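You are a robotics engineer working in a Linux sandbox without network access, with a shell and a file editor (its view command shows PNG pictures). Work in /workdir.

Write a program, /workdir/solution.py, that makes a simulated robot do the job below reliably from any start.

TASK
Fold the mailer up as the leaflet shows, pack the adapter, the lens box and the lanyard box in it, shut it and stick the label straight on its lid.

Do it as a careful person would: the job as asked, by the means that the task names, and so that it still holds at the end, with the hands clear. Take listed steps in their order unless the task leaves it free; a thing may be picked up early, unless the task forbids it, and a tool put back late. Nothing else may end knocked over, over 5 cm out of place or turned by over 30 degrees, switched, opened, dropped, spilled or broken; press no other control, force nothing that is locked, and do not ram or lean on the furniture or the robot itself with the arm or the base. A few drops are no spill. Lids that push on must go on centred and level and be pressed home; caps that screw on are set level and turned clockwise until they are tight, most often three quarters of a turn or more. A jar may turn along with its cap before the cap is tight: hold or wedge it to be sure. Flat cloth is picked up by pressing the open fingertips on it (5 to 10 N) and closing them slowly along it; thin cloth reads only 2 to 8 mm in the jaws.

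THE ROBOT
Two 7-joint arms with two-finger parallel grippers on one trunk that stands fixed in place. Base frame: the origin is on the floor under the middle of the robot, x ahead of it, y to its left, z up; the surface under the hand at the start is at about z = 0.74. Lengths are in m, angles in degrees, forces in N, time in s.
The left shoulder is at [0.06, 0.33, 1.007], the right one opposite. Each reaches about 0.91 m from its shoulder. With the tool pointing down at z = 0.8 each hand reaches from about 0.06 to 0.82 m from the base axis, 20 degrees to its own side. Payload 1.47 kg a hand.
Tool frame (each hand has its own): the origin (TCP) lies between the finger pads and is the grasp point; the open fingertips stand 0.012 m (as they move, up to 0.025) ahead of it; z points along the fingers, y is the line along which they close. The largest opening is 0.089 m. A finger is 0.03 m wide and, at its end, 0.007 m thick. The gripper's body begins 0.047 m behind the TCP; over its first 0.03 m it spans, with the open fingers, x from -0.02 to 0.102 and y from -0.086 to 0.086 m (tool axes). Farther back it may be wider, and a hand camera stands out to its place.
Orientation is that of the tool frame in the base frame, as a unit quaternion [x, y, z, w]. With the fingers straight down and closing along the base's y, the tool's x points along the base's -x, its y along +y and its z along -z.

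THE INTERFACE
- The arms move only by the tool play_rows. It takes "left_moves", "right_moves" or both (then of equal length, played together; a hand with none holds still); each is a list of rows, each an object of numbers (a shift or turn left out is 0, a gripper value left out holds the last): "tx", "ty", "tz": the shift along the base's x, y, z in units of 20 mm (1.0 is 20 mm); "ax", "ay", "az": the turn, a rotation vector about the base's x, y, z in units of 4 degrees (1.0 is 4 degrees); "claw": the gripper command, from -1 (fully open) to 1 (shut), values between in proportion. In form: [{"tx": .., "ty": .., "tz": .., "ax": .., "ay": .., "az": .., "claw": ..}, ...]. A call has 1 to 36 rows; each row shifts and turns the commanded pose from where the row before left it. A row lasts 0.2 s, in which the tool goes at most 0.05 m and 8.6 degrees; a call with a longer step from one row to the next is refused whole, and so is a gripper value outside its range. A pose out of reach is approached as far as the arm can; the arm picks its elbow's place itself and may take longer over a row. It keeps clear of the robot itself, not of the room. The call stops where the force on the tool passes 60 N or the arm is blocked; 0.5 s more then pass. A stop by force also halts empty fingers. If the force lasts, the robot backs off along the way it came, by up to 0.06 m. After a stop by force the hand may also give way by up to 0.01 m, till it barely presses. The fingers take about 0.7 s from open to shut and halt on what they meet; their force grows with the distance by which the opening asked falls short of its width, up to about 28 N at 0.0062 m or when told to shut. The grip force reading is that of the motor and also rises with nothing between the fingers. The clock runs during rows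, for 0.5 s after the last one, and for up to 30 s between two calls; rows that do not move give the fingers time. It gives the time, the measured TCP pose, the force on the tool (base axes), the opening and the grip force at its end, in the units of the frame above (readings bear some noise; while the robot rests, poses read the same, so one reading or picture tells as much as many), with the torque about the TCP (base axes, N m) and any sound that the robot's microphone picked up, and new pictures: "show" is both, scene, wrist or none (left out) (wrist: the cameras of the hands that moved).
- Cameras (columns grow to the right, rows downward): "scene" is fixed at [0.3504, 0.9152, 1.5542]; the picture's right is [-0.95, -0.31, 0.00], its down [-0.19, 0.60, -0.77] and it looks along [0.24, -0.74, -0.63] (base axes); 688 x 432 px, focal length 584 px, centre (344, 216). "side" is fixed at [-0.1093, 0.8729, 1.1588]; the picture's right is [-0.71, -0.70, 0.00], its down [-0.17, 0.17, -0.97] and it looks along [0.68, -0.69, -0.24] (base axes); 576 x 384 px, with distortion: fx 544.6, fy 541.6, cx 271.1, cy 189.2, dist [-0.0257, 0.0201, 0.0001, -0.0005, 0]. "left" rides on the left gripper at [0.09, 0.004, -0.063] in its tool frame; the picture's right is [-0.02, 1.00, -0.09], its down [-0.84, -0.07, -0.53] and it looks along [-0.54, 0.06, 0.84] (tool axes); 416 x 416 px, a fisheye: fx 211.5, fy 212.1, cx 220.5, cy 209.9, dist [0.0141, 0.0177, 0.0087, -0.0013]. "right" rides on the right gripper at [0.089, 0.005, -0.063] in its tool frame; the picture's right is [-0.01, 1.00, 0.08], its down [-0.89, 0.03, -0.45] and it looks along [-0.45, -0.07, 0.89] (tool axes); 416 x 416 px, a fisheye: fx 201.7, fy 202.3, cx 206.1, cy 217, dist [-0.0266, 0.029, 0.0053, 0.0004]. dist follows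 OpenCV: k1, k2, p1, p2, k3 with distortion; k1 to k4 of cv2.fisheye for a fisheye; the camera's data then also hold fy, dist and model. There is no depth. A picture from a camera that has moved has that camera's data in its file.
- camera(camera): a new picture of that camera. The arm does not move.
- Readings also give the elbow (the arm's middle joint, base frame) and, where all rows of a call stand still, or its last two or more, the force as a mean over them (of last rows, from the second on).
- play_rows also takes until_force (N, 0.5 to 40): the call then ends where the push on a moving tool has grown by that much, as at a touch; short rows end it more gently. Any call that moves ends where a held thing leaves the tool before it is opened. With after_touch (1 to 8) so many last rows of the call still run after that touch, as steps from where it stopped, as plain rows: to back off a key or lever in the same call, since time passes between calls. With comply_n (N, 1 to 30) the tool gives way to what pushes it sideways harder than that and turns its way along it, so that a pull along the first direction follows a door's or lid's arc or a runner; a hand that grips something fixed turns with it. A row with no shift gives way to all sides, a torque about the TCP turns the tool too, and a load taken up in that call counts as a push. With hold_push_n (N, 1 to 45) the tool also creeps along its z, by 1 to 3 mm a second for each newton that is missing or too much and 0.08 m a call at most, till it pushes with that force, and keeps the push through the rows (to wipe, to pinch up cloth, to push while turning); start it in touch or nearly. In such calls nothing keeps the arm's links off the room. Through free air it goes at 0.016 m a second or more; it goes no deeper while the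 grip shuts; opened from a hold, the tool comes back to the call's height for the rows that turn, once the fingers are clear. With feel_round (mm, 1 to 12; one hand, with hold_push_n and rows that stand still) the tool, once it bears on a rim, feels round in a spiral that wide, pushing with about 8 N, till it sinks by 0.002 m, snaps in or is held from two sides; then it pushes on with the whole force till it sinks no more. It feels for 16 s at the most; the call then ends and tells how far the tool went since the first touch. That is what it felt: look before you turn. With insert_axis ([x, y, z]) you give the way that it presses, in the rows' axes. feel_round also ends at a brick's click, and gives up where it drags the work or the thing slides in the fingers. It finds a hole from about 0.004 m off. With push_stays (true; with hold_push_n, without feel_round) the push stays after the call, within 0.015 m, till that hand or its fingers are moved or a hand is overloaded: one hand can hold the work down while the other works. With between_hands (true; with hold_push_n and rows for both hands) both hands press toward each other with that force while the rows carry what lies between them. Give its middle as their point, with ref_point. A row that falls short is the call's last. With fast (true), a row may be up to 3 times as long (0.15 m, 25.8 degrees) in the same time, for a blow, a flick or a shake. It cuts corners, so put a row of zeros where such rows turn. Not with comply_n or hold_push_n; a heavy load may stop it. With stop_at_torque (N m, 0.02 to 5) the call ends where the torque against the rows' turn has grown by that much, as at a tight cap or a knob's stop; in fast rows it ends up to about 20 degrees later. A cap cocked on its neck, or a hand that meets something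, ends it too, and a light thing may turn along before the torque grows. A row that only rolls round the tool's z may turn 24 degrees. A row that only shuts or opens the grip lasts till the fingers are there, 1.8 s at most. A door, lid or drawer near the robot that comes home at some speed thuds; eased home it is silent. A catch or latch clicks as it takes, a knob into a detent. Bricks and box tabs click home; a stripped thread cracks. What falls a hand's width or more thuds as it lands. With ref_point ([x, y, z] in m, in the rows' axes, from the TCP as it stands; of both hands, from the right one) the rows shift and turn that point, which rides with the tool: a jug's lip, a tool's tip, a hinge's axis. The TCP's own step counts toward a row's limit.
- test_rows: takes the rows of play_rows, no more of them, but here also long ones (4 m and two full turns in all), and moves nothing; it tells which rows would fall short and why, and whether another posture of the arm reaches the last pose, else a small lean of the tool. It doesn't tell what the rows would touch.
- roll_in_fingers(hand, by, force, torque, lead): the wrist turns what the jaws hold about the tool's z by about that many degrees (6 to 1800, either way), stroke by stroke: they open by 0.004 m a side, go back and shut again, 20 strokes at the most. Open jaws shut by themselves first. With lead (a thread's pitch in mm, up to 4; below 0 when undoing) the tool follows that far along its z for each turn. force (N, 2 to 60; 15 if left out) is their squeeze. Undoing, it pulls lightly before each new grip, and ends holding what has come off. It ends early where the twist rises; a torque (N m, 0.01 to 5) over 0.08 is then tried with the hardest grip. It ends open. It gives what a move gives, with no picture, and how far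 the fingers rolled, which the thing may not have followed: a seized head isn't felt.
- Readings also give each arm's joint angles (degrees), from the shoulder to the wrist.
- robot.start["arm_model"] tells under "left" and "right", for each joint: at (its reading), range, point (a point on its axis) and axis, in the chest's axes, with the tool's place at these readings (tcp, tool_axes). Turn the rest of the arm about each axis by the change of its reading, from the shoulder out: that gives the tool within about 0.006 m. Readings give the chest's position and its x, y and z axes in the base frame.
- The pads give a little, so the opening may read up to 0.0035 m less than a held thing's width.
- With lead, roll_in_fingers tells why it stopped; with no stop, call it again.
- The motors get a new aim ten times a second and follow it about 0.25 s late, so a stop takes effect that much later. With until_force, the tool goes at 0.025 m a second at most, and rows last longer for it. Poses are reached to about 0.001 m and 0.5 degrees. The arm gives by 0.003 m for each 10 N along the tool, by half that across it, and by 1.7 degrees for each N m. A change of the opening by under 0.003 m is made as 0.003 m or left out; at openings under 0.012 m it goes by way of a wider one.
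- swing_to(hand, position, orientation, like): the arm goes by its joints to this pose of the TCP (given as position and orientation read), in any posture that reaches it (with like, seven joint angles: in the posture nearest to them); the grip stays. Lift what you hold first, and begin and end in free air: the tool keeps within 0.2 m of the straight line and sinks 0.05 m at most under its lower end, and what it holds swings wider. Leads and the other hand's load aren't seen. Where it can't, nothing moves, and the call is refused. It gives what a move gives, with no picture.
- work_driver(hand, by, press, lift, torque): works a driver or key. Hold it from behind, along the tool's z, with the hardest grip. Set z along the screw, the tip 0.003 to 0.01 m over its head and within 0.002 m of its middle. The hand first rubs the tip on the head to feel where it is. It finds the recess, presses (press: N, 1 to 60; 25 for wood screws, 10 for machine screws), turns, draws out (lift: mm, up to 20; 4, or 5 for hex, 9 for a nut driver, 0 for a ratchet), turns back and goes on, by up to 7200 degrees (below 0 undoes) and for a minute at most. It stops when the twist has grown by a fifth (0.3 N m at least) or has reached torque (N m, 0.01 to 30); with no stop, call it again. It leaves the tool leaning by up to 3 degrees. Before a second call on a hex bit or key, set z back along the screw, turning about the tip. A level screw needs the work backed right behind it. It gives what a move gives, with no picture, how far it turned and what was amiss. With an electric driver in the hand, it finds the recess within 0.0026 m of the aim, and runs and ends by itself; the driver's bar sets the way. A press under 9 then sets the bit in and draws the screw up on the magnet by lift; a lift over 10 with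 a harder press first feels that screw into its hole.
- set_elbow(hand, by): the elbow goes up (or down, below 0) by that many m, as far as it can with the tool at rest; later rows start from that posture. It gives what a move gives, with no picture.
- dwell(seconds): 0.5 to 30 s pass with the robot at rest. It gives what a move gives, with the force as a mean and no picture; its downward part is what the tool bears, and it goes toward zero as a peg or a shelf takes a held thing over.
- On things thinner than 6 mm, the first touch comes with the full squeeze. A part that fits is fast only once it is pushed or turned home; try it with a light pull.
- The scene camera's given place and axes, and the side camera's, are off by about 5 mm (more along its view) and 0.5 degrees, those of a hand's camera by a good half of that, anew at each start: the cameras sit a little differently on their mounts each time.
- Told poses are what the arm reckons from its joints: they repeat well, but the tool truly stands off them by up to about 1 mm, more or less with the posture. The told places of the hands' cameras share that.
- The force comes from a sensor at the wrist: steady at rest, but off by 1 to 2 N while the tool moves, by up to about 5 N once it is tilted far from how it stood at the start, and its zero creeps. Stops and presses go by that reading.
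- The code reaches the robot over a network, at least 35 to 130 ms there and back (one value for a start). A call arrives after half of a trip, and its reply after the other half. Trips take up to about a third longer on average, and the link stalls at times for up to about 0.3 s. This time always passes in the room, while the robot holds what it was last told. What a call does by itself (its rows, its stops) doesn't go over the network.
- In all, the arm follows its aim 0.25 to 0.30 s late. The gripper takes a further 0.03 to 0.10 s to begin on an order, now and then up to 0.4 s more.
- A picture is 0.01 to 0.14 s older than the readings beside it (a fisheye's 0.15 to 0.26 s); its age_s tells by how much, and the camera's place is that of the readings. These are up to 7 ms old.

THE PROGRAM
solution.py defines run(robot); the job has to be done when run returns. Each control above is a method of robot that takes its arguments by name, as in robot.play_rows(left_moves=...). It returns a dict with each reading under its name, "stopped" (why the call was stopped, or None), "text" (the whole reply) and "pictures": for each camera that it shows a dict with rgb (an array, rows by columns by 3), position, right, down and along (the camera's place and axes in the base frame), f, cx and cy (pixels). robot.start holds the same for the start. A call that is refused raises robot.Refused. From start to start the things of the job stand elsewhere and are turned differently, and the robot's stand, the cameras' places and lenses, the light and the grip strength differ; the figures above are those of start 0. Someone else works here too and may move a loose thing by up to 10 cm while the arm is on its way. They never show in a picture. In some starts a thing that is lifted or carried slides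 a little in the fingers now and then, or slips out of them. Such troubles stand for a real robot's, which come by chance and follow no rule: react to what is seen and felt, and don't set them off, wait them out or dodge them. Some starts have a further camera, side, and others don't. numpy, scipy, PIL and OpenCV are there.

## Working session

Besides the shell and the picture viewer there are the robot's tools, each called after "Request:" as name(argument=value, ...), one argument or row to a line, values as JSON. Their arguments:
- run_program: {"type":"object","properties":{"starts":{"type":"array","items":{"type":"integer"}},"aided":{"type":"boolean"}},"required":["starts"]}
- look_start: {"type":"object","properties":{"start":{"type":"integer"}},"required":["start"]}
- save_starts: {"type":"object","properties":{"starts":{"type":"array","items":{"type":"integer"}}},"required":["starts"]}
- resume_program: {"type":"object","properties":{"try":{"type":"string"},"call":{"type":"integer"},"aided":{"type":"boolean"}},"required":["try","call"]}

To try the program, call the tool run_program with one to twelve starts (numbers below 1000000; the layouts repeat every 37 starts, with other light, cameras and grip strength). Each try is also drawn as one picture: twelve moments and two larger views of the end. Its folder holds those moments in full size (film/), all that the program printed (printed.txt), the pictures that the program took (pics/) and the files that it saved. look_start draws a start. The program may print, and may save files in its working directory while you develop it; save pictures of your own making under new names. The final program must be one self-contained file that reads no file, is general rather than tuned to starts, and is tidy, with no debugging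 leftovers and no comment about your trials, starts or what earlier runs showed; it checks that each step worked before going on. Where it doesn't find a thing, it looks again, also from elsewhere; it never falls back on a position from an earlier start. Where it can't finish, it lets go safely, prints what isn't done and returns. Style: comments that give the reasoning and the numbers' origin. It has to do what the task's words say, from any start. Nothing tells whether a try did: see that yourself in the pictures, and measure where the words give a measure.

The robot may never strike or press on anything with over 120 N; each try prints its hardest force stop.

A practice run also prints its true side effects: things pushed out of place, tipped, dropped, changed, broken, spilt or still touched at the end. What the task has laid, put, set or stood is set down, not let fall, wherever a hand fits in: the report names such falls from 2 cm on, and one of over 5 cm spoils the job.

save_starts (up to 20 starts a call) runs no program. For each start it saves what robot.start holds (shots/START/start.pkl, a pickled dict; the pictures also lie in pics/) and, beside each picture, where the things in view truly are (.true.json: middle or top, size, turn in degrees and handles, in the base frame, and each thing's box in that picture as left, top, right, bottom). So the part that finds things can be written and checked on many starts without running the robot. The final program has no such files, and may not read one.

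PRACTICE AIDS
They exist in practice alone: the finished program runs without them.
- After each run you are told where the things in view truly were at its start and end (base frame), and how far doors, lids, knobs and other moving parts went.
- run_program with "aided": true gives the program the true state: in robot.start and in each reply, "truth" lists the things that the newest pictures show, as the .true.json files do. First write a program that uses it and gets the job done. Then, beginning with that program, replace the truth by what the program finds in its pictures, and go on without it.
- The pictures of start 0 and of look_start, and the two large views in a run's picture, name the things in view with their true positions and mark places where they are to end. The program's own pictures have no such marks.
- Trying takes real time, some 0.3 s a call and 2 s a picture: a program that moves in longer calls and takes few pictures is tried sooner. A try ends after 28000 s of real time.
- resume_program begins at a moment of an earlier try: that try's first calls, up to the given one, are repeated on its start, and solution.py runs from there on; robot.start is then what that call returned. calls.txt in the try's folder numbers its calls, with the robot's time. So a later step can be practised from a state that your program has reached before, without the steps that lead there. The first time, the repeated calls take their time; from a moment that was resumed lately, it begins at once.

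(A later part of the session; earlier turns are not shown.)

View /workdir/tmp/a.png

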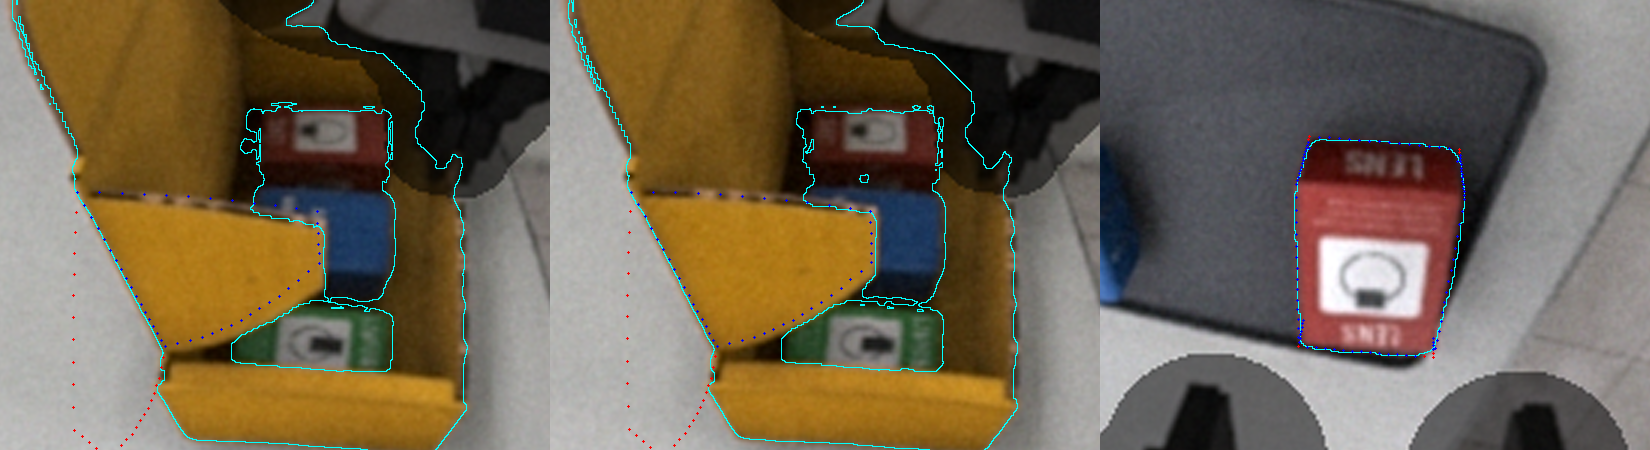

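```bash
cd /workdir && wc -l src/*.py dev/*.py && cat src/a_head.py src/b_arm.py
```

```text
    90 src/a_head.py
   256 src/b_arm.py
    77 src/c_model.py
   322 src/d_vision.py
   136 src/e_plan.py
   644 src/f_job.py
   334 src/g_pack.py
    29 dev/aid.py
     2 dev/armstart.py
   111 dev/dbg.py
    24 dev/e1.py
    22 dev/e2.py
    10 dev/e3.py
    18 dev/ed.py
   277 dev/f_job_old.py
    17 dev/geo.py
    54 dev/geom.py
   203 dev/lib0.py
    54 dev/mock.py
    19 dev/mont.py
    35 dev/off.py
    36 dev/p1.py
    16 dev/poses.py
     5 dev/shotsm.py
    16 dev/summ.py
    16 dev/t.py
    13 dev/top.py
    15 dev/util.py
    27 dev/v1.py
    30 dev/v2.py
    27 dev/x1.py
     5 dev/x10.py
    20 dev/x11.py
    14 dev/x12.py
    15 dev/x13.py
    20 dev/x14.py
    24 dev/x15.py
    19 dev/x16.py
     8 dev/x17.py
    25 dev/x18.py
    42 dev/x2.py
    19 dev/x3.py
    26 dev/x4.py
     9 dev/x5.py
    24 dev/x6.py
    13 dev/x7.py
    17 dev/x8.py
     9 dev/x9.py
    22 dev/xh.py
  3266 total
import re
from collections import namedtuple
from functools import partial
from itertools import product

import cv2
import numpy as np
from scipy import ndimage, sparse
from scipy.sparse.csgraph import dijkstra
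from scipy.spatial.transform import Rotation

HANDS = ("left", "right")
HAND = {-1: "left", 1: "right"}  # the hand that serves each side of the mailer
UP = np.array([0.0, 0.0, 1.0])
DOWN = -UP


class Trouble(Exception):
    """A step did not work; the text says which."""


# ---------------------------------------------------------------- geometry

def vec(*values):
    return np.array(values, float)


def unit(v):
    v = np.asarray(v, float)
    return v / np.linalg.norm(v, axis=-1, keepdims=True)


def sin(degrees):
    return np.sin(np.radians(degrees))


def cos(degrees):
    return np.cos(np.radians(degrees))


def heading(x, y):
    return np.degrees(np.arctan2(y, x))


def wrap(degrees, period=360):
    return (degrees + period / 2) % period - period / 2


def turn(axis, degrees):
    """Rotation matrix about a unit axis."""
    return cv2.Rodrigues(np.asarray(axis, float) * np.radians(degrees))[0]


def turn_between(first, second):
    """Rotation vector, in degrees, that takes one orientation to the other."""
    return Rotation.from_matrix(second @ first.T).as_rotvec(degrees=True)


def from_rotvec(degrees):
    return cv2.Rodrigues(np.radians(np.asarray(degrees, float)))[0]


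def aim(camera, lean_u=0.0, lean_v=0.0):
    """Tool orientation: fingers down and the hand's camera toward the heading
    `camera`, then the wrist leaned over toward +u and +v by so many degrees."""
    upright = turn(UP, camera) @ np.diag([1.0, -1.0, -1.0])
    return from_rotvec([-lean_v, lean_u, 0]) @ upright


class Frame:
    """A level frame (u, v, z) with its origin on the table. With side = -1 it
    is mirrored in u, so that one description of a move serves both hands."""

    def __init__(self, origin, yaw, side=1):
        self.origin, self.yaw, self.side = np.array(origin, float), float(yaw), side
        self.axes = turn(UP, yaw) @ np.diag([side, 1.0, 1.0])

    def mirrored(self, side):
        return Frame(self.origin, self.yaw, side)

    def point(self, local):
        return self.origin + np.asarray(local, float) @ self.axes.T

    def local(self, point):
        return (np.asarray(point, float) - self.origin) @ self.axes

    def orient(self, tool):
        return self.axes @ tool @ np.diag([1.0, self.side, 1.0])


# ---------------------------------------------------------------- the arms

OPEN = 88.8  # the jaws' largest opening
WRIST = 270.0  # from the fingertips back to the wrist
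FINGER = vec(15, 6.5)  # half a fingertip's width, and its thickness
# N m per radian at each joint, from pressing the hands on a table and
# comparing the commanded with the measured pose.
JOINT_STIFFNESS = vec(900, 1250, 900, 850, 850, 700, 700)
TOOL_GIVE = vec(0.15, 0.15, 0.3)  # mm per N along the tool's axes (data sheet)

# A commanded TCP pose, the jaws' opening and the least number of rows to it.
Way = namedtuple("Way", "position tool opening rows", defaults=(None, None, None, 1))
PAUSE = Way(rows=2)  # two still rows make the force reading a mean
SHORT = re.compile(r"out of reach.*?short by ([\d.]+) m and ([\d.]+) degrees")


def finger_length(opening):
    """How far the fingertips stand ahead of the TCP: 12 mm when open; they
    swing on 55 mm links that then stand 35.5 mm out and 42 mm ahead."""
    return 12.0 - 42.0 + np.sqrt(55.0**2 - (35.5 - (OPEN - opening) / 2) ** 2)


class Arm:
    """Kinematics of one arm, from the model that the robot gives."""

    def __init__(self, start, hand):
        model = start["arm_model"][hand]
        chest = np.array(start["chest position"])
        self.zero = np.array(model["at"])
        self.limits = np.array(model["range"]).T + [[3], [-3]]
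        self.limits[0, 3] = 35.0  # the elbow is stretched at about 23 degrees; keep some bend
        self.limits[:, 6] = -720, 720  # the last joint is wrapped into its range afterwards
        self.points = 1000 * (np.array(model["point"]) + chest)
        self.axes = unit(model["axis"])
        self.tcp = 1000 * (np.array(model["tcp"]) + chest)
        self.tool = Rotation.from_matrix(np.array(model["tool_axes"]).T).as_matrix()
        self.shoulder = self.points[0]

    def forward(self, joints):
        """TCP, tool orientation, and a point on and the axis of each joint."""
        rotation, shift, points, axes = np.eye(3), np.zeros(3), [], []
        for point, axis, angle in zip(self.points, self.axes, joints - self.zero):
            points.append(rotation @ point + shift)
            axes.append(rotation @ axis)
            step = turn(axis, angle)
            shift = shift + rotation @ (point - step @ point)
            rotation = rotation @ step
        return rotation @ self.tcp + shift, rotation @ self.tool, np.array(points), np.array(axes)

    def solve(self, position, tool, joints, tidy=False):
        """Joint angles for a pose, near the given ones, and the miss in mm.
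        With `tidy`, the spare freedom keeps the elbow up and the last joint
        off its stops."""
        joints = np.array(joints, float)
        for count in range(45):
            tcp, now, points, axes = self.forward(joints)
            error = np.r_[position - tcp, 300 * np.radians(turn_between(now, tool))]
            tidying = tidy and count < 25
            if np.linalg.norm(error) < 0.1 and not tidying:
                break
            jacobian = np.vstack([np.cross(axes, tcp - points).T, 300 * axes.T])
            for _ in range(2):  # the second time without joints that press on a stop
                inverse = jacobian.T @ np.linalg.inv(jacobian @ jacobian.T + 100 * np.eye(6))
                step = np.degrees(inverse @ error)
                jacobian[:, joints == np.where(step < 0, *self.limits)] = 0
            if tidying:
                wish = np.zeros(7)
                wish[2] = -0.3 * joints[2]
                wish[6] = np.clip(joints[6], -150, 150) - joints[6]
                step += wish - inverse @ jacobian @ wish
            joints = np.clip(joints + step * min(1.0, 20 / (np.abs(step).max() + 1e-9)), *self.limits)
        return joints, np.linalg.norm(error)

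    def posture(self, position, tool):
        """The elbow-up joint angles for a pose, and the miss in mm."""
        wrist = position - 250 * tool[:, 2] - self.shoulder
        seed = vec(heading(*wrist[:2]) * self.axes[0, 2], 20, 0, 95, 0, 65, 0)
        now = self.forward(seed)
        seed[6] = turn_between(now[1], tool) @ now[3][6]
        joints, _ = self.solve(position, tool, seed)
        joints[6] = wrap(joints[6])
        return self.solve(position, tool, joints, tidy=True)

    def give(self, joints, force):
        """How far the TCP yields to a force on the tool."""
        tcp, tool, points, axes = self.forward(joints)
        jacobian = np.cross(axes, tcp - points).T
        in_joints = jacobian @ (jacobian.T @ force / JOINT_STIFFNESS) / 1000
        return in_joints + tool @ (tool.T @ force * TOOL_GIVE)


class Hands:
    """Moves the hands through waypoints. Rows are steps from the commanded
    pose, which differs from the measured one under load, so it is tracked."""

    def __init__(self, robot):
        self.robot, self.reply = robot, robot.start
        self.arms = {hand: Arm(robot.start, hand) for hand in HANDS}
        self.command = {hand: Way(self.position(hand), self.tool(hand), self.opening(hand))
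                        for hand in HANDS}
        self.clicks = 0

    def call(self, control, **arguments):
        self.reply = control(**arguments)
        self.clicks += "click" in self.reply["text"]

    def position(self, hand):
        return 1000 * np.array(self.reply[hand + "_position"])

    def tool(self, hand):
        return Rotation.from_quat(self.reply[hand + "_orientation"]).as_matrix()

    def opening(self, hand):
        return 1000 * self.reply[hand + "_gripper_width"]

    def force(self, hand):
        return np.array(self.reply[hand + "_ft_force"])

    def joints(self, hand):
        return np.array(self.reply[hand + "_joint angles"])

    def fingertips(self, hand):
        return self.position(hand) + self.tool(hand)[:, 2] * finger_length(self.opening(hand))

    def balls(self, looking):
        """Middles and radii of balls that cover what a hand's camera sees of the arms."""
        balls = []
        for hand in HANDS:
            tip, (_, across, along) = self.fingertips(hand), self.tool(hand).T
            for (back, out, radius), sign in product(((8, 3, 21), (24, 6, 21), (42, 8, 23), (66, 14, 28)), (-1, 1)):
                balls.append((tip - back * along + sign * (self.opening(hand) / 2 + out) * across, radius))
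            balls += [(tip - 112 * along + out * across, 50) for out in (-45, -15, 15, 45)]
            if hand != looking:
                wrist, elbow = tip - WRIST * along, 1000 * np.array(self.reply[hand + "_elbow"])
                balls += [(tip - 100 * along + out * self.tool(hand)[:, 0], 28) for out in (60, 95)]
                balls += [(place, 60) for place in np.linspace(tip - 150 * along, wrist, 4)]
                balls += [(place, 70) for place in np.linspace(wrist, elbow, 7)]
        return balls

    def way(self, hand, frame, tip, tool, opening=0.0, pad=None, corner=None, push=None, rows=1):
        """The waypoint that puts the middle between the fingertips at `tip`.
        With `pad`, a direction, it is the pad's end of the finger on that side,
        and with `corner` the fingertips' foremost corner in that direction."""
        offset = vec(0, 0, finger_length(opening))
        if pad is not None:
            offset[1] = np.sign(pad @ tool[:, 1]) * opening / 2
        if corner is not None:
            offset[:2] = np.clip(10 * (corner @ tool[:, :2]), -1, 1) * (FINGER + (0, opening / 2))
        tool = frame.orient(tool)
        way = Way(frame.point(tip) - tool @ (offset * (1, frame.side, 1)), tool, opening, rows)
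        return way if push is None else self.pushing(hand, way, frame.axes @ push)

    def pushing(self, hand, way, force):
        """The waypoint moved as far into the work as makes that force."""
        joints, _ = self.arms[hand].solve(way.position, way.tool, self.joints(hand))
        return way._replace(position=way.position + self.arms[hand].give(joints, force))

    def _steps(self, hand, ways, stride):
        """One waypoint a row; a row may turn 8.6 degrees at the most. Going down
        is slow, so that the force stop acts in time if something is in the way."""
        last, steps = self.command[hand], []
        for way in ways:
            way = Way(*(old if new is None else new for old, new in zip(last, way)))
            shift, rotvec = way.position - last.position, turn_between(last.tool, way.tool)
            rows = int(np.ceil(max(way.rows, np.linalg.norm(shift) / stride, -shift[2] / 16,
                                   np.linalg.norm(rotvec) / 8.4) - 1e-6))
            for part in np.arange(1, rows + 1) / rows:
                steps.append(Way(last.position + part * shift, from_rotvec(part * rotvec) @ last.tool,
                                 last.opening + part * (way.opening - last.opening)))
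            last = way
        return steps

    @staticmethod
    def _row(last, way):
        values = np.r_[(way.position - last.position) / 20, turn_between(last.tool, way.tool) / 4]
        row = dict(zip(("tx", "ty", "tz", "ax", "ay", "az"), values.tolist()))
        if abs(way.opening - last.opening) > 1e-6:
            row["claw"] = float(np.clip(1 - 2 * way.opening / OPEN, -1, 1))
        return row

    def move(self, paths, stride=40.0, carrying=False, **options):
        """Plays {hand: waypoints}. Returns why it was stopped, or None.

        The robot stops when something leaves its fingers. A flap that they
        only brush counts too, so the move goes on unless `carrying`. It also
        goes on after a row that is only just out of reach."""
        while any(paths.values()):
            steps = {hand: self._steps(hand, paths.get(hand, []), stride) for hand in HANDS}
            count = min(36, max(map(len, steps.values())))  # a call takes 36 rows
            parts = {hand: [self.command[hand]] + steps[hand][:count] for hand in HANDS}
            parts = {hand: part + part[-1:] * (count + 1 - len(part)) for hand, part in parts.items()}
            rows = {hand + "_moves": [self._row(*pair) for pair in zip(parts[hand], parts[hand][1:])]
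                    for hand in HANDS if steps[hand]}
            self.call(self.robot.play_rows, **rows, **options)
            stopped, short = self.reply["stopped"], SHORT.search(self.reply["text"])
            told = re.search(r"row (\d+)", stopped or (short[0] if short else ""))
            row = int(told[1]) if told else count
            for hand, part in parts.items():
                self.command[hand] = part[row]
                if stopped or f"{hand} hand out of reach" in self.reply["text"]:
                    self._after_stop(hand, stopped or "", part[row - bool(stopped)], part[row])
            if stopped and (carrying or "left the tool" not in stopped):
                return stopped
            if short and (float(short[1]) > 0.015 or float(short[2]) > 12):
                return short[0]
            paths = {hand: [parts[hand][row]] * bool(stopped) + steps[hand][row:] for hand in HANDS}
        return None

    def _after_stop(self, hand, stopped, before, after):
        """Follows what the robot says it has done with the commanded pose."""
        if "row's line" in stopped:
            along = after.position - before.position
            part = (self.position(hand) - before.position) @ along / (along @ along + 1e-9)
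            self.command[hand] = after._replace(position=before.position + part * along)
        else:
            self.command[hand] = Way(self.position(hand), self.tool(hand), before.opening)

    def swing(self, hand, way):
        """Goes by the joints, through free air, to a pose in a tidy posture."""
        like, _ = self.arms[hand].posture(way.position, way.tool)
        if np.abs(like - self.joints(hand)).max() < 20:
            return
        try:
            self.call(self.robot.swing_to, hand=hand, position=(way.position / 1000).tolist(),
                      orientation=Rotation.from_matrix(way.tool).as_quat().tolist(), like=like.tolist())
        except self.robot.Refused:
            return
        if self.reply["stopped"]:
            for each in HANDS:
                self._after_stop(each, self.reply["stopped"], self.command[each], None)
        else:
            self.command[hand] = way._replace(opening=self.command[hand].opening)

    def travel(self, hand, way, height, carrying=False):
        """Goes up to a height, straight across and down to a pose.

        A swing may dip by 80 mm, so the way across is made of rows. They turn
        the tool as evenly turning joints would, which keeps the wrist off its
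        stops; a swing on the spot then sets the elbow right."""
        arm, now = self.arms[hand], self.command[hand]
        if (np.linalg.norm(way.position - now.position) < 30
                and np.abs(arm.posture(way.position, way.tool)[0] - self.joints(hand)).max() < 25):
            return self.move({hand: [way]}, carrying=carrying)
        first, last = (place + UP * max(0, height - place[2]) for place in (now.position, way.position))
        joints, (goal, _) = self.joints(hand), arm.posture(last, way.tool)
        count = int(max(np.abs(goal - joints).max() / 24, np.linalg.norm(last - first) / 120)) + 1
        across = [Way(first + part * (last - first), arm.forward(joints + part * (goal - joints))[1])
                  for part in np.arange(1, count) / count]
        stopped = self.move({hand: [Way(first), *across, way._replace(position=last)]}, carrying=carrying)
        if stopped and "out of reach" not in stopped:
            return stopped
        self.swing(hand, Way(last, way.tool))
        if np.allclose(self.command[hand].position, way.position):
            return None
        return self.move({hand: [way._replace(position=last), way]}, carrying=carrying)
```

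```bash
cd /workdir && cat src/c_model.py
```

```text
# ---------------------------------------------------------------- the mailer

CARD = 2.8       # thickness of the board
HALF_U = 93.3    # from the middle of the base to the side walls' creases
HALF_V = 46.5    # from the middle of the base to the long walls' creases
WALL = 58.0      # height of a wall, crease to crease
LID = 90.0       # from the lid's hinge to the tuck flap's crease

Panel = namedtuple("Panel", "parent pivot axis outline")


def die_cut():
    """The blank's panels as measured on rectified pictures of it. u points to
    the right and v toward the lid; parents come before their children."""

    def whole(half):
        return half + [(-u, v) for u, v in reversed(half)]

    panels = {
        "base": (None, (0, 0), (1, 0), whole([(HALF_U, -HALF_V), (HALF_U, HALF_V)])),
        "front": ("base", (0, -HALF_V), (-1, 0),
                  whole([(4, -94), (9, -98), (11, -104.5), (90, -104.5), (90, -HALF_V)])),
        "back": ("base", (0, HALF_V), (1, 0), whole([(90, HALF_V), (90, 104.5)])),
        "lid": ("back", (0, 104.5), (1, 0), whole([(82.3, 104.5), (82.3, 194.5)])),
        "tuck": ("lid", (0, 194.5), (1, 0),
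                 whole([(76.5, 194.5), (76.5, 227), (74.5, 236), (69, 242.5), (60, 245)])),
    }
    ear = [(90, 50), (128, 50), (132, 54), (132, 88), (106, 102.3), (90, 102.3)]
    wing = [(82.3, 107.5), (95, 111), (108, 120), (120, 133), (131, 149), (131, 171), (82.3, 188)]
    for side, name in HAND.items():
        for part, parent, crease, outline in (
                ("front ear", "front", 90, [(u, -v) for u, v in ear]),
                ("back ear", "back", 90, ear),
                ("wing", "lid", 82.3, wing),
                ("outer", "base", HALF_U, [(HALF_U, -48), (151.3, -48), (151.3, 48), (HALF_U, 48)]),
                ("top", name + " outer", 151.3,
                 [(151.3, -43.7), (158.1, -43.7), (158.1, 43.7), (151.3, 43.7)]),
                ("inner", name + " top", 158.1,
                 [(158.1, -43.7), (214, -40.7), (214, 40.7), (158.1, 43.7)])):
            panels[f"{name} {part}"] = (parent, (side * crease, 0), (0, -side),
                                        [(side * u, v) for u, v in outline])
    return {name: Panel(parent, vec(*pivot, CARD / 2), vec(*axis, 0),
                        np.array([(u, v, CARD / 2) for u, v in outline]))
            for name, (parent, pivot, axis, outline) in panels.items()}


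PANELS = die_cut()


def panel_poses(angles):
    """Rotation and shift of each panel when the creases stand at `angles`."""
    poses = {}
    for name, panel in PANELS.items():
        rotation, shift = poses[panel.parent] if panel.parent else (np.eye(3), np.zeros(3))
        fold = turn(panel.axis, angles.get(name, 0.0))
        poses[name] = (rotation @ fold, shift + rotation @ (panel.pivot - fold @ panel.pivot))
    return poses


def folded(angles, name, u, v, above=0.0):
    """Where the flat blank's point (u, v) of a panel is after folding; `above`
    counts from the board's middle toward the face that lay upward."""
    rotation, shift = panel_poses(angles)[name]
    return rotation @ vec(u, v, CARD / 2 + above) + shift


BOX_TOP = WALL + CARD
LABEL_U = 15.0  # the leaflet shows the label this far right of the lid's middle
LABEL_SIZE = vec(80, 60, 0)
LABEL_HEIGHT = 75.5
# The feeder, in the frame of the label that lies on it, with v toward the feeder.
FEEDER_SIZE = vec(119, 109, 74)
FEEDER_MIDDLE = vec(0, 57, 0)
# Usual width, length and height; the true ones are fitted.
ITEMS = {"lens box": (40, 58, 22.5), "lanyard box": (35.5, 61.5, 18), "adapter": (40, 52, 27)}
TRAY_SIZE = (126, 290, 10)
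TRAY_FLOOR = 4.0
```

```bash
cd /workdir && cat src/d_vision.py
```

```text
# ---------------------------------------------------------------- seeing

# Each thing's colour once the table is grey: middle and half width of the hue
# in degrees, and least saturation. The tray is bluish itself; print pales the boxes.
HUES = {"card": (43, 23, 0.4), "adapter": (220, 28, 0.4), "lens box": (355, 20, 0.28), "lanyard box": (130, 45, 0.2)}
# Right fits have some 0.9 of their outline on an edge, wrong ones about half at most.
GOOD_MATCH, SURE_MATCH = 0.6, 0.8

# The fitted values by name, and the share of the outline that lies on an edge.
Fit = namedtuple("Fit", "values match")


def square(size):
    return np.ones((size, size), np.uint8)


def sample(picture, pixels):
    """The picture's values at an array of (column, row); 0 outside it."""
    return ndimage.map_coordinates(picture, [pixels[..., 1], pixels[..., 0]], np.float32, order=1)


class View:
    """One picture of a hand's fisheye camera. `mount` is the shift and turn by
    which the camera sits off its told place; `balls` cover the robot's arms."""

    def __init__(self, picture, hand, mount, balls):
        self.hand, self.mount = hand, mount
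        self.told = 1000 * np.array(picture["position"])
        self.told_axes = Rotation.from_matrix(
            np.column_stack([picture[key] for key in ("right", "down", "along")])).as_matrix()
        self.focal, self.centre = vec(picture["f"], picture["fy"]), vec(picture["cx"], picture["cy"])
        self.lens = np.r_[picture["dist"][::-1], 1.0]
        rgb = np.float32(picture["rgb"])
        rays = self.rays(np.dstack(np.indices(rgb.shape[:2])[::-1]))
        # The lens draws a circle; all that is black and joins a corner is outside it.
        lit = cv2.blur(rgb.max(axis=2), (7, 7)) > 25
        circle = cv2.fillConvexPoly(np.zeros(lit.shape, np.uint8), cv2.convexHull(cv2.findNonZero(np.uint8(lit))), 1)
        self.known = cv2.erode(circle, square(9))
        for middle, radius in balls:
            toward = middle - self.eye
            self.known[rays @ toward > np.sqrt(max(toward @ toward - radius**2, 0))] = 0
        # The brighter half of the pale pixels is table, which gives the camera's cast.
        pale = rgb[(self.known > 0) & (rgb.min(axis=2) > 0.68 * rgb.max(axis=2))]
        pale = np.vstack([pale, [170, 170, 170]])
        grey = np.median(pale[pale.sum(axis=1) >= np.percentile(pale.sum(axis=1), 60)], axis=0)
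        self.colours = np.float32(rgb / np.maximum(grey, 1))
        self._masks = {}

    @property
    def eye(self):
        return self.told + self.told_axes @ self.mount[:3]

    @property
    def axes(self):
        return self.told_axes @ from_rotvec(self.mount[3:])

    def _bent(self, angle):
        return angle * np.polyval(self.lens, np.minimum(angle, 1.2) ** 2)

    def project(self, points):
        local = (points - self.eye) @ self.axes
        across = np.hypot(local[..., :1], local[..., 1:2]) + 1e-9
        return self.centre + self.focal * local[..., :2] / across * self._bent(np.arctan2(across, local[..., 2:]))

    def rays(self, pixels):
        flat = (pixels - self.centre) / self.focal
        radius, angles = np.linalg.norm(flat, axis=-1, keepdims=True) + 1e-9, np.linspace(0, 2, 200)
        angle = np.interp(radius, self._bent(angles), angles)
        return np.concatenate([flat / radius * np.sin(angle), np.cos(angle)], axis=-1) @ self.axes.T

    def on_level(self, pixels, z):
        rays = self.rays(pixels)
        return self.eye + rays * (z - self.eye[2]) / np.minimum(rays[..., 2:], -0.05)

    def mask(self, tint):
        """1 where the picture has a thing's hue, or is "dark", and 0 elsewhere.
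        Pixels on the border get their share, which places edges within them."""
        if tint not in self._masks:
            smooth = cv2.GaussianBlur(self.colours, (0, 0), 0.7)
            hue, saturation, value = cv2.split(cv2.cvtColor(smooth, cv2.COLOR_RGB2HSV))
            if tint == "dark":
                level = -smooth.mean(axis=2) ** 2  # the lens blurs light, not grey values
                hard = level > -0.3
            else:
                level, (middle, width, least) = saturation * value, HUES[tint]
                hard = (np.abs(wrap(hue - middle)) < width) & (saturation > least) & (level > 0.06)
            hard = cv2.medianBlur(np.uint8(hard), 3)
            low, high = cv2.erode(level, square(5)), cv2.dilate(level, square(5))
            border = cv2.morphologyEx(hard, cv2.MORPH_GRADIENT, square(3))
            if tint == "dark":  # against a shadow, or where it shines, only a step shows the edge
                border |= (low < 1.7 * high) & (high > -0.5) & (high - low > 0.08)
            mask = np.float32(np.where(border, (level - low) / (high - low + 1e-6), hard))
            if tint in ITEMS:  # they are convex, so their white print is filled in
                count, groups = cv2.connectedComponents(cv2.dilate(hard, square(17)))
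                for group in range(1, count):
                    cv2.fillConvexPoly(hard, cv2.convexHull(cv2.findNonZero(hard * (groups == group))), 1)
                mask = np.maximum(mask, cv2.erode(hard, square(3)))
            self._masks[tint] = mask
        return self._masks[tint]

    def patches(self, tint, z):
        """Where the largest patches of a tint lie, if at this height."""
        hard = cv2.morphologyEx(np.uint8(self.mask(tint) > 0.5) * self.known, cv2.MORPH_CLOSE, square(5))
        _, labels, stats, _ = cv2.connectedComponentsWithStats(hard)
        areas = stats[1:, cv2.CC_STAT_AREA]
        return [self.on_level(np.argwhere(labels == 1 + index)[:, ::-1], z).mean(axis=0)
                for index in np.argsort(-areas)[:8] if areas[index] > 30]

    def draw(self, outlines):
        """The outlines' pixels, and their silhouette. Each outline comes with
        1 if it has the tint and with 0 if it hides what has."""
        pixels = self.project(np.vstack([outline for outline, _ in outlines]))
        parts = np.split(pixels, np.cumsum([len(outline) for outline, _ in outlines])[:-1])
        picture = np.zeros_like(self.known)
        for part, (_, filled) in zip(parts, outlines):
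            cv2.fillPoly(picture, [np.int32(16 * part)], filled, shift=4)
        return parts, picture

    def edges(self, tint, outlines, reach):
        """For the outlines' points on the silhouette: their numbers, outward
        normals, pixels, and the distances to the nearest edge (or infinity)."""
        parts, picture = self.draw(outlines)
        pixels = np.vstack(parts)
        along = np.vstack([np.roll(part, 1, axis=0) - np.roll(part, -1, axis=0) for part in parts])
        normals = unit(along[:, ::-1] * (1, -1) + 1e-9)
        outward = sample(picture, pixels - 2.5 * normals) - sample(picture, pixels + 2.5 * normals)
        numbers = np.flatnonzero((np.abs(outward) > 0.9) & (sample(self.known, pixels) > 0.9))
        pixels, normals = pixels[numbers], normals[numbers] * np.sign(outward[numbers, None])
        steps = np.arange(-reach, reach + 0.1, 0.5)
        lines = pixels[:, None] + steps[:, None] * normals[:, None]
        profiles = sample(self.mask(tint), lines) - 0.5
        inside, outside = profiles[:, :-1], profiles[:, 1:]
        crossed = (inside > 0) & (outside <= 0) & (sample(self.known, lines[:, 1:]) > 0.9)
        gaps = np.where(crossed, steps[:-1] + 0.5 * inside / np.maximum(inside - outside, 1e-6), np.inf)
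        return numbers, normals, pixels, gaps[np.arange(len(gaps)), np.abs(gaps).argmin(axis=1)]


def cover(views, tint, shape, values):
    """Pixels of the tint within the shape's silhouette, less the other ones."""
    total = 0.0
    for view in views:
        inside = view.draw(shape(values, view))[1] & view.known
        total += (2 * cv2.mean(view.mask(tint), inside)[0] - 1) * cv2.countNonZero(inside)
    return total


def fit_area(views, tint, shape, values, spreads):
    """Changes one value at a time, in ever finer steps, while the cover grows."""
    best = cover(views, tint, shape, values)
    for scale in (1, 0.5, 0.25):
        for _ in range(8):
            before = best
            for (name, spread), sign in product(spreads.items(), (1, -1)):
                trial = {**values, name: values[name] + sign * scale * spread}
                score = cover(views, tint, shape, trial)
                if score > best + 0.002 * abs(best):
                    values, best = trial, score
            if best == before:
                break
    return values


def fit_edges(views, tint, shape, values, spreads, expected):
    """Gauss-Newton steps that lay the silhouette on the pictures' edges. What
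    the pictures don't tell stays as expected."""
    names, scales = list(spreads), vec(*spreads.values())

    def pixels_at(trial, view):
        return view.project(np.vstack([outline for outline, _ in shape(trial, view)]))

    for reach in (8, 6, 4, 3, 2, 2):
        rows = [np.eye(len(names))]
        targets = [vec(*(expected[name] - values[name] for name in names)) / scales]
        for view in views:
            numbers, normals, pixels, gaps = view.edges(tint, shape(values, view), reach)
            gaps = np.clip(gaps, -reach, reach)
            weights = 1 - (gaps / reach) ** 2
            moved = [pixels_at({**values, name: values[name] + spreads[name] / 100}, view)[numbers] - pixels
                     for name in names]
            rows.append(100 * (weights * np.sum(np.array(moved) * normals, axis=2)).T)
            targets.append(weights * gaps)
        step = scales * np.linalg.lstsq(np.vstack(rows), np.concatenate(targets), rcond=None)[0]
        values = {**values, **{name: values[name] + change for name, change in zip(names, step)}}
    gaps = np.concatenate([view.edges(tint, shape(values, view), 2)[3] for view in views])
    # A shape that is nearly all hidden would match anything.
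    least = 0.1 * len(pixels_at(values, views[0]))
    return Fit(values, np.sum(np.abs(gaps) < 1.5) / max(len(gaps), least))


def fit(views, tint, shape, values, spreads):
    """Fits the values that have a spread, from about the right ones."""
    return fit_edges(views, tint, shape, fit_area(views, tint, shape, values, spreads), spreads, values)


def search(views, tint, shape, values, spreads, height):
    """Fits a shape to each patch of its tint within the arms' reach, from the
    turns that cover it best, until one matches."""
    best, z = Fit(None, 0.0), values["z"] + height
    placing = {name: spreads[name] for name in ("x", "y", "yaw")}

    def laid_on(view, place, yaw):
        trial = {**values, "x": place[0], "y": place[1], "yaw": yaw}
        drawn = np.argwhere(view.draw(shape(trial, view))[1] & view.known)[::7, ::-1]
        x, y, _ = 2 * place - view.on_level(drawn, z).mean(axis=0) if len(drawn) else place
        return {**trial, "x": x, "y": y}

    def in_sight(view, trial):
        """One corner at the picture's rim might be that of anything."""
        return sample(view.known, np.vstack(view.draw(shape(trial, view))[0])).mean()

    for view in views:
        for place in view.patches(tint, z):
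            if place[0] < 300 or np.hypot(*place[:2]) > 1100:
                continue
            starts = sorted((laid_on(view, place, yaw) for yaw in range(-180, 180, 15)),
                            key=partial(cover, [view], tint, shape))
            start = max((fit_area(views, tint, shape, each, placing) for each in starts[-5:]),
                        key=partial(cover, views, tint, shape))
            found = fit_edges(views, tint, shape, start, spreads, start)
            if found.match > best.match and in_sight(view, found.values) > 0.6:
                best = found
            if best.match > SURE_MATCH:
                return best
    return best


# Shapes give, for a set of values and a view, the outlines that `draw` takes.

def dotted(corners, gap=5.0):
    """Points along a closed outline."""
    corners = np.array(corners, float)
    return np.vstack([np.linspace(first, second, int(np.linalg.norm(second - first) / gap) + 1, endpoint=False)
                      for first, second in zip(corners, np.roll(corners, -1, axis=0))])


RIMS = {name: dotted(panel.outline) for name, panel in PANELS.items()}
SQUARE = dotted([(-0.5, -0.5, 0), (0.5, -0.5, 0), (0.5, 0.5, 0), (-0.5, 0.5, 0)], 0.07)
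CUBE = [np.roll(SQUARE + (0, 0, z), axis, axis=1) + (0, 0, 0.5) for axis in range(3) for z in (-0.5, 0.5)]


def frame_of(values):
    return Frame((values["x"], values["y"], values["z"]), values["yaw"])


def values_of(frame):
    return dict(zip(("x", "y", "z", "yaw"), (*frame.origin, frame.yaw)))


def sized(z, size):
    return dict(zip(("z", "width", "length", "height"), (z, *size)))


def size_of(values):
    return vec(values["width"], values["length"], values["height"])


def mailer_shape(values, view):
    """The cut edges are dark, so only the face toward the camera counts."""
    frame, outlines = frame_of(values), []
    eye = frame.local(view.eye)
    for name, (rotation, shift) in panel_poses(values).items():
        rim, normal = RIMS[name] @ rotation.T + shift, rotation[:, 2]
        outlines.append((frame.point(rim + normal * np.tanh((eye - rim[0]) @ normal / 10) * CARD / 2), 1))
    return outlines


def block_shape(values, view):
    frame, size = frame_of(values), size_of(values)
    return [(frame.point(face * size), 1) for face in CUBE]


def feeder_shape(values, view):
    """The dark feeder with the white label on it, in the label's frame."""
    frame = frame_of(values)
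    return ([(frame.point(face * FEEDER_SIZE + FEEDER_MIDDLE), 1) for face in CUBE]
            + [(frame.point(SQUARE * LABEL_SIZE + LABEL_HEIGHT * UP), 0)])


def labelled_shape(values, view):
    """The mailer with the label on it or, tilted, in a hand above it. The
    label's place is that of its middle in the mailer's frame."""
    turned = values["tilt"] @ turn(UP, values["turn"])
    label = SQUARE * LABEL_SIZE @ turned.T + (values["u"], values["v"], values["height"])
    return mailer_shape(values, view) + [(frame_of(values).point(label), 0)]


def flap_angle(view, mailer, name):
    """The angle of a flap that is seen against other card, by the dark line
    of those of its cut edges that face the camera."""
    orange = np.maximum(view.colours[..., 0] - view.colours[..., 2], 0)
    around = cv2.morphologyEx(orange, cv2.MORPH_CLOSE, square(7))
    lines = cv2.GaussianBlur(view.known * (around - orange) / (around + 0.1), (0, 0), 1.5)
    frame, rim = frame_of(mailer), RIMS[name]
    outward = unit(np.cross(np.roll(rim, -1, axis=0) - rim, UP))
    outward *= np.sign(np.sum(outward * (rim - rim.mean(axis=0))))

    def darkness(angle):
        rotation, shift = panel_poses({**mailer, name: angle})[name]
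        points = rim @ rotation.T + shift
        facing = np.sum(outward @ rotation.T * unit(frame.local(view.eye) - points), axis=1)
        return np.average(sample(lines, view.project(frame.point(points))), weights=np.maximum(facing, 0.01) ** 2)

    return max(range(-10, 150, 2), key=darkness)


def other_card(views, mailer):
    """Rings round what else has the card's colour, as laid out on the table.
    These are the pictures on the leaflet, which reach nearly to its edges."""
    ring, rings = 18 * np.array([(cos(angle), sin(angle), 0) for angle in range(0, 360, 45)]), []
    for view in views:
        blank = cv2.dilate(view.draw(mailer_shape(mailer, view))[1], square(11))
        count, groups = cv2.connectedComponents(cv2.morphologyEx(
            np.uint8(view.mask("card") > 0.5) & view.known & (1 - blank), cv2.MORPH_CLOSE, square(41)))
        for group in range(1, count):
            pixels = cv2.convexHull(cv2.findNonZero(np.uint8(groups == group)))[:, 0]
            points = view.on_level(pixels, mailer["z"])
            # Things on the floor are seen past the table's front edge.
            if cv2.contourArea(pixels) > 60 and points[:, 0].min() > mailer["x"]:
                rings.append((points[:, None] + ring).reshape(-1, 3))
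    return rings
```

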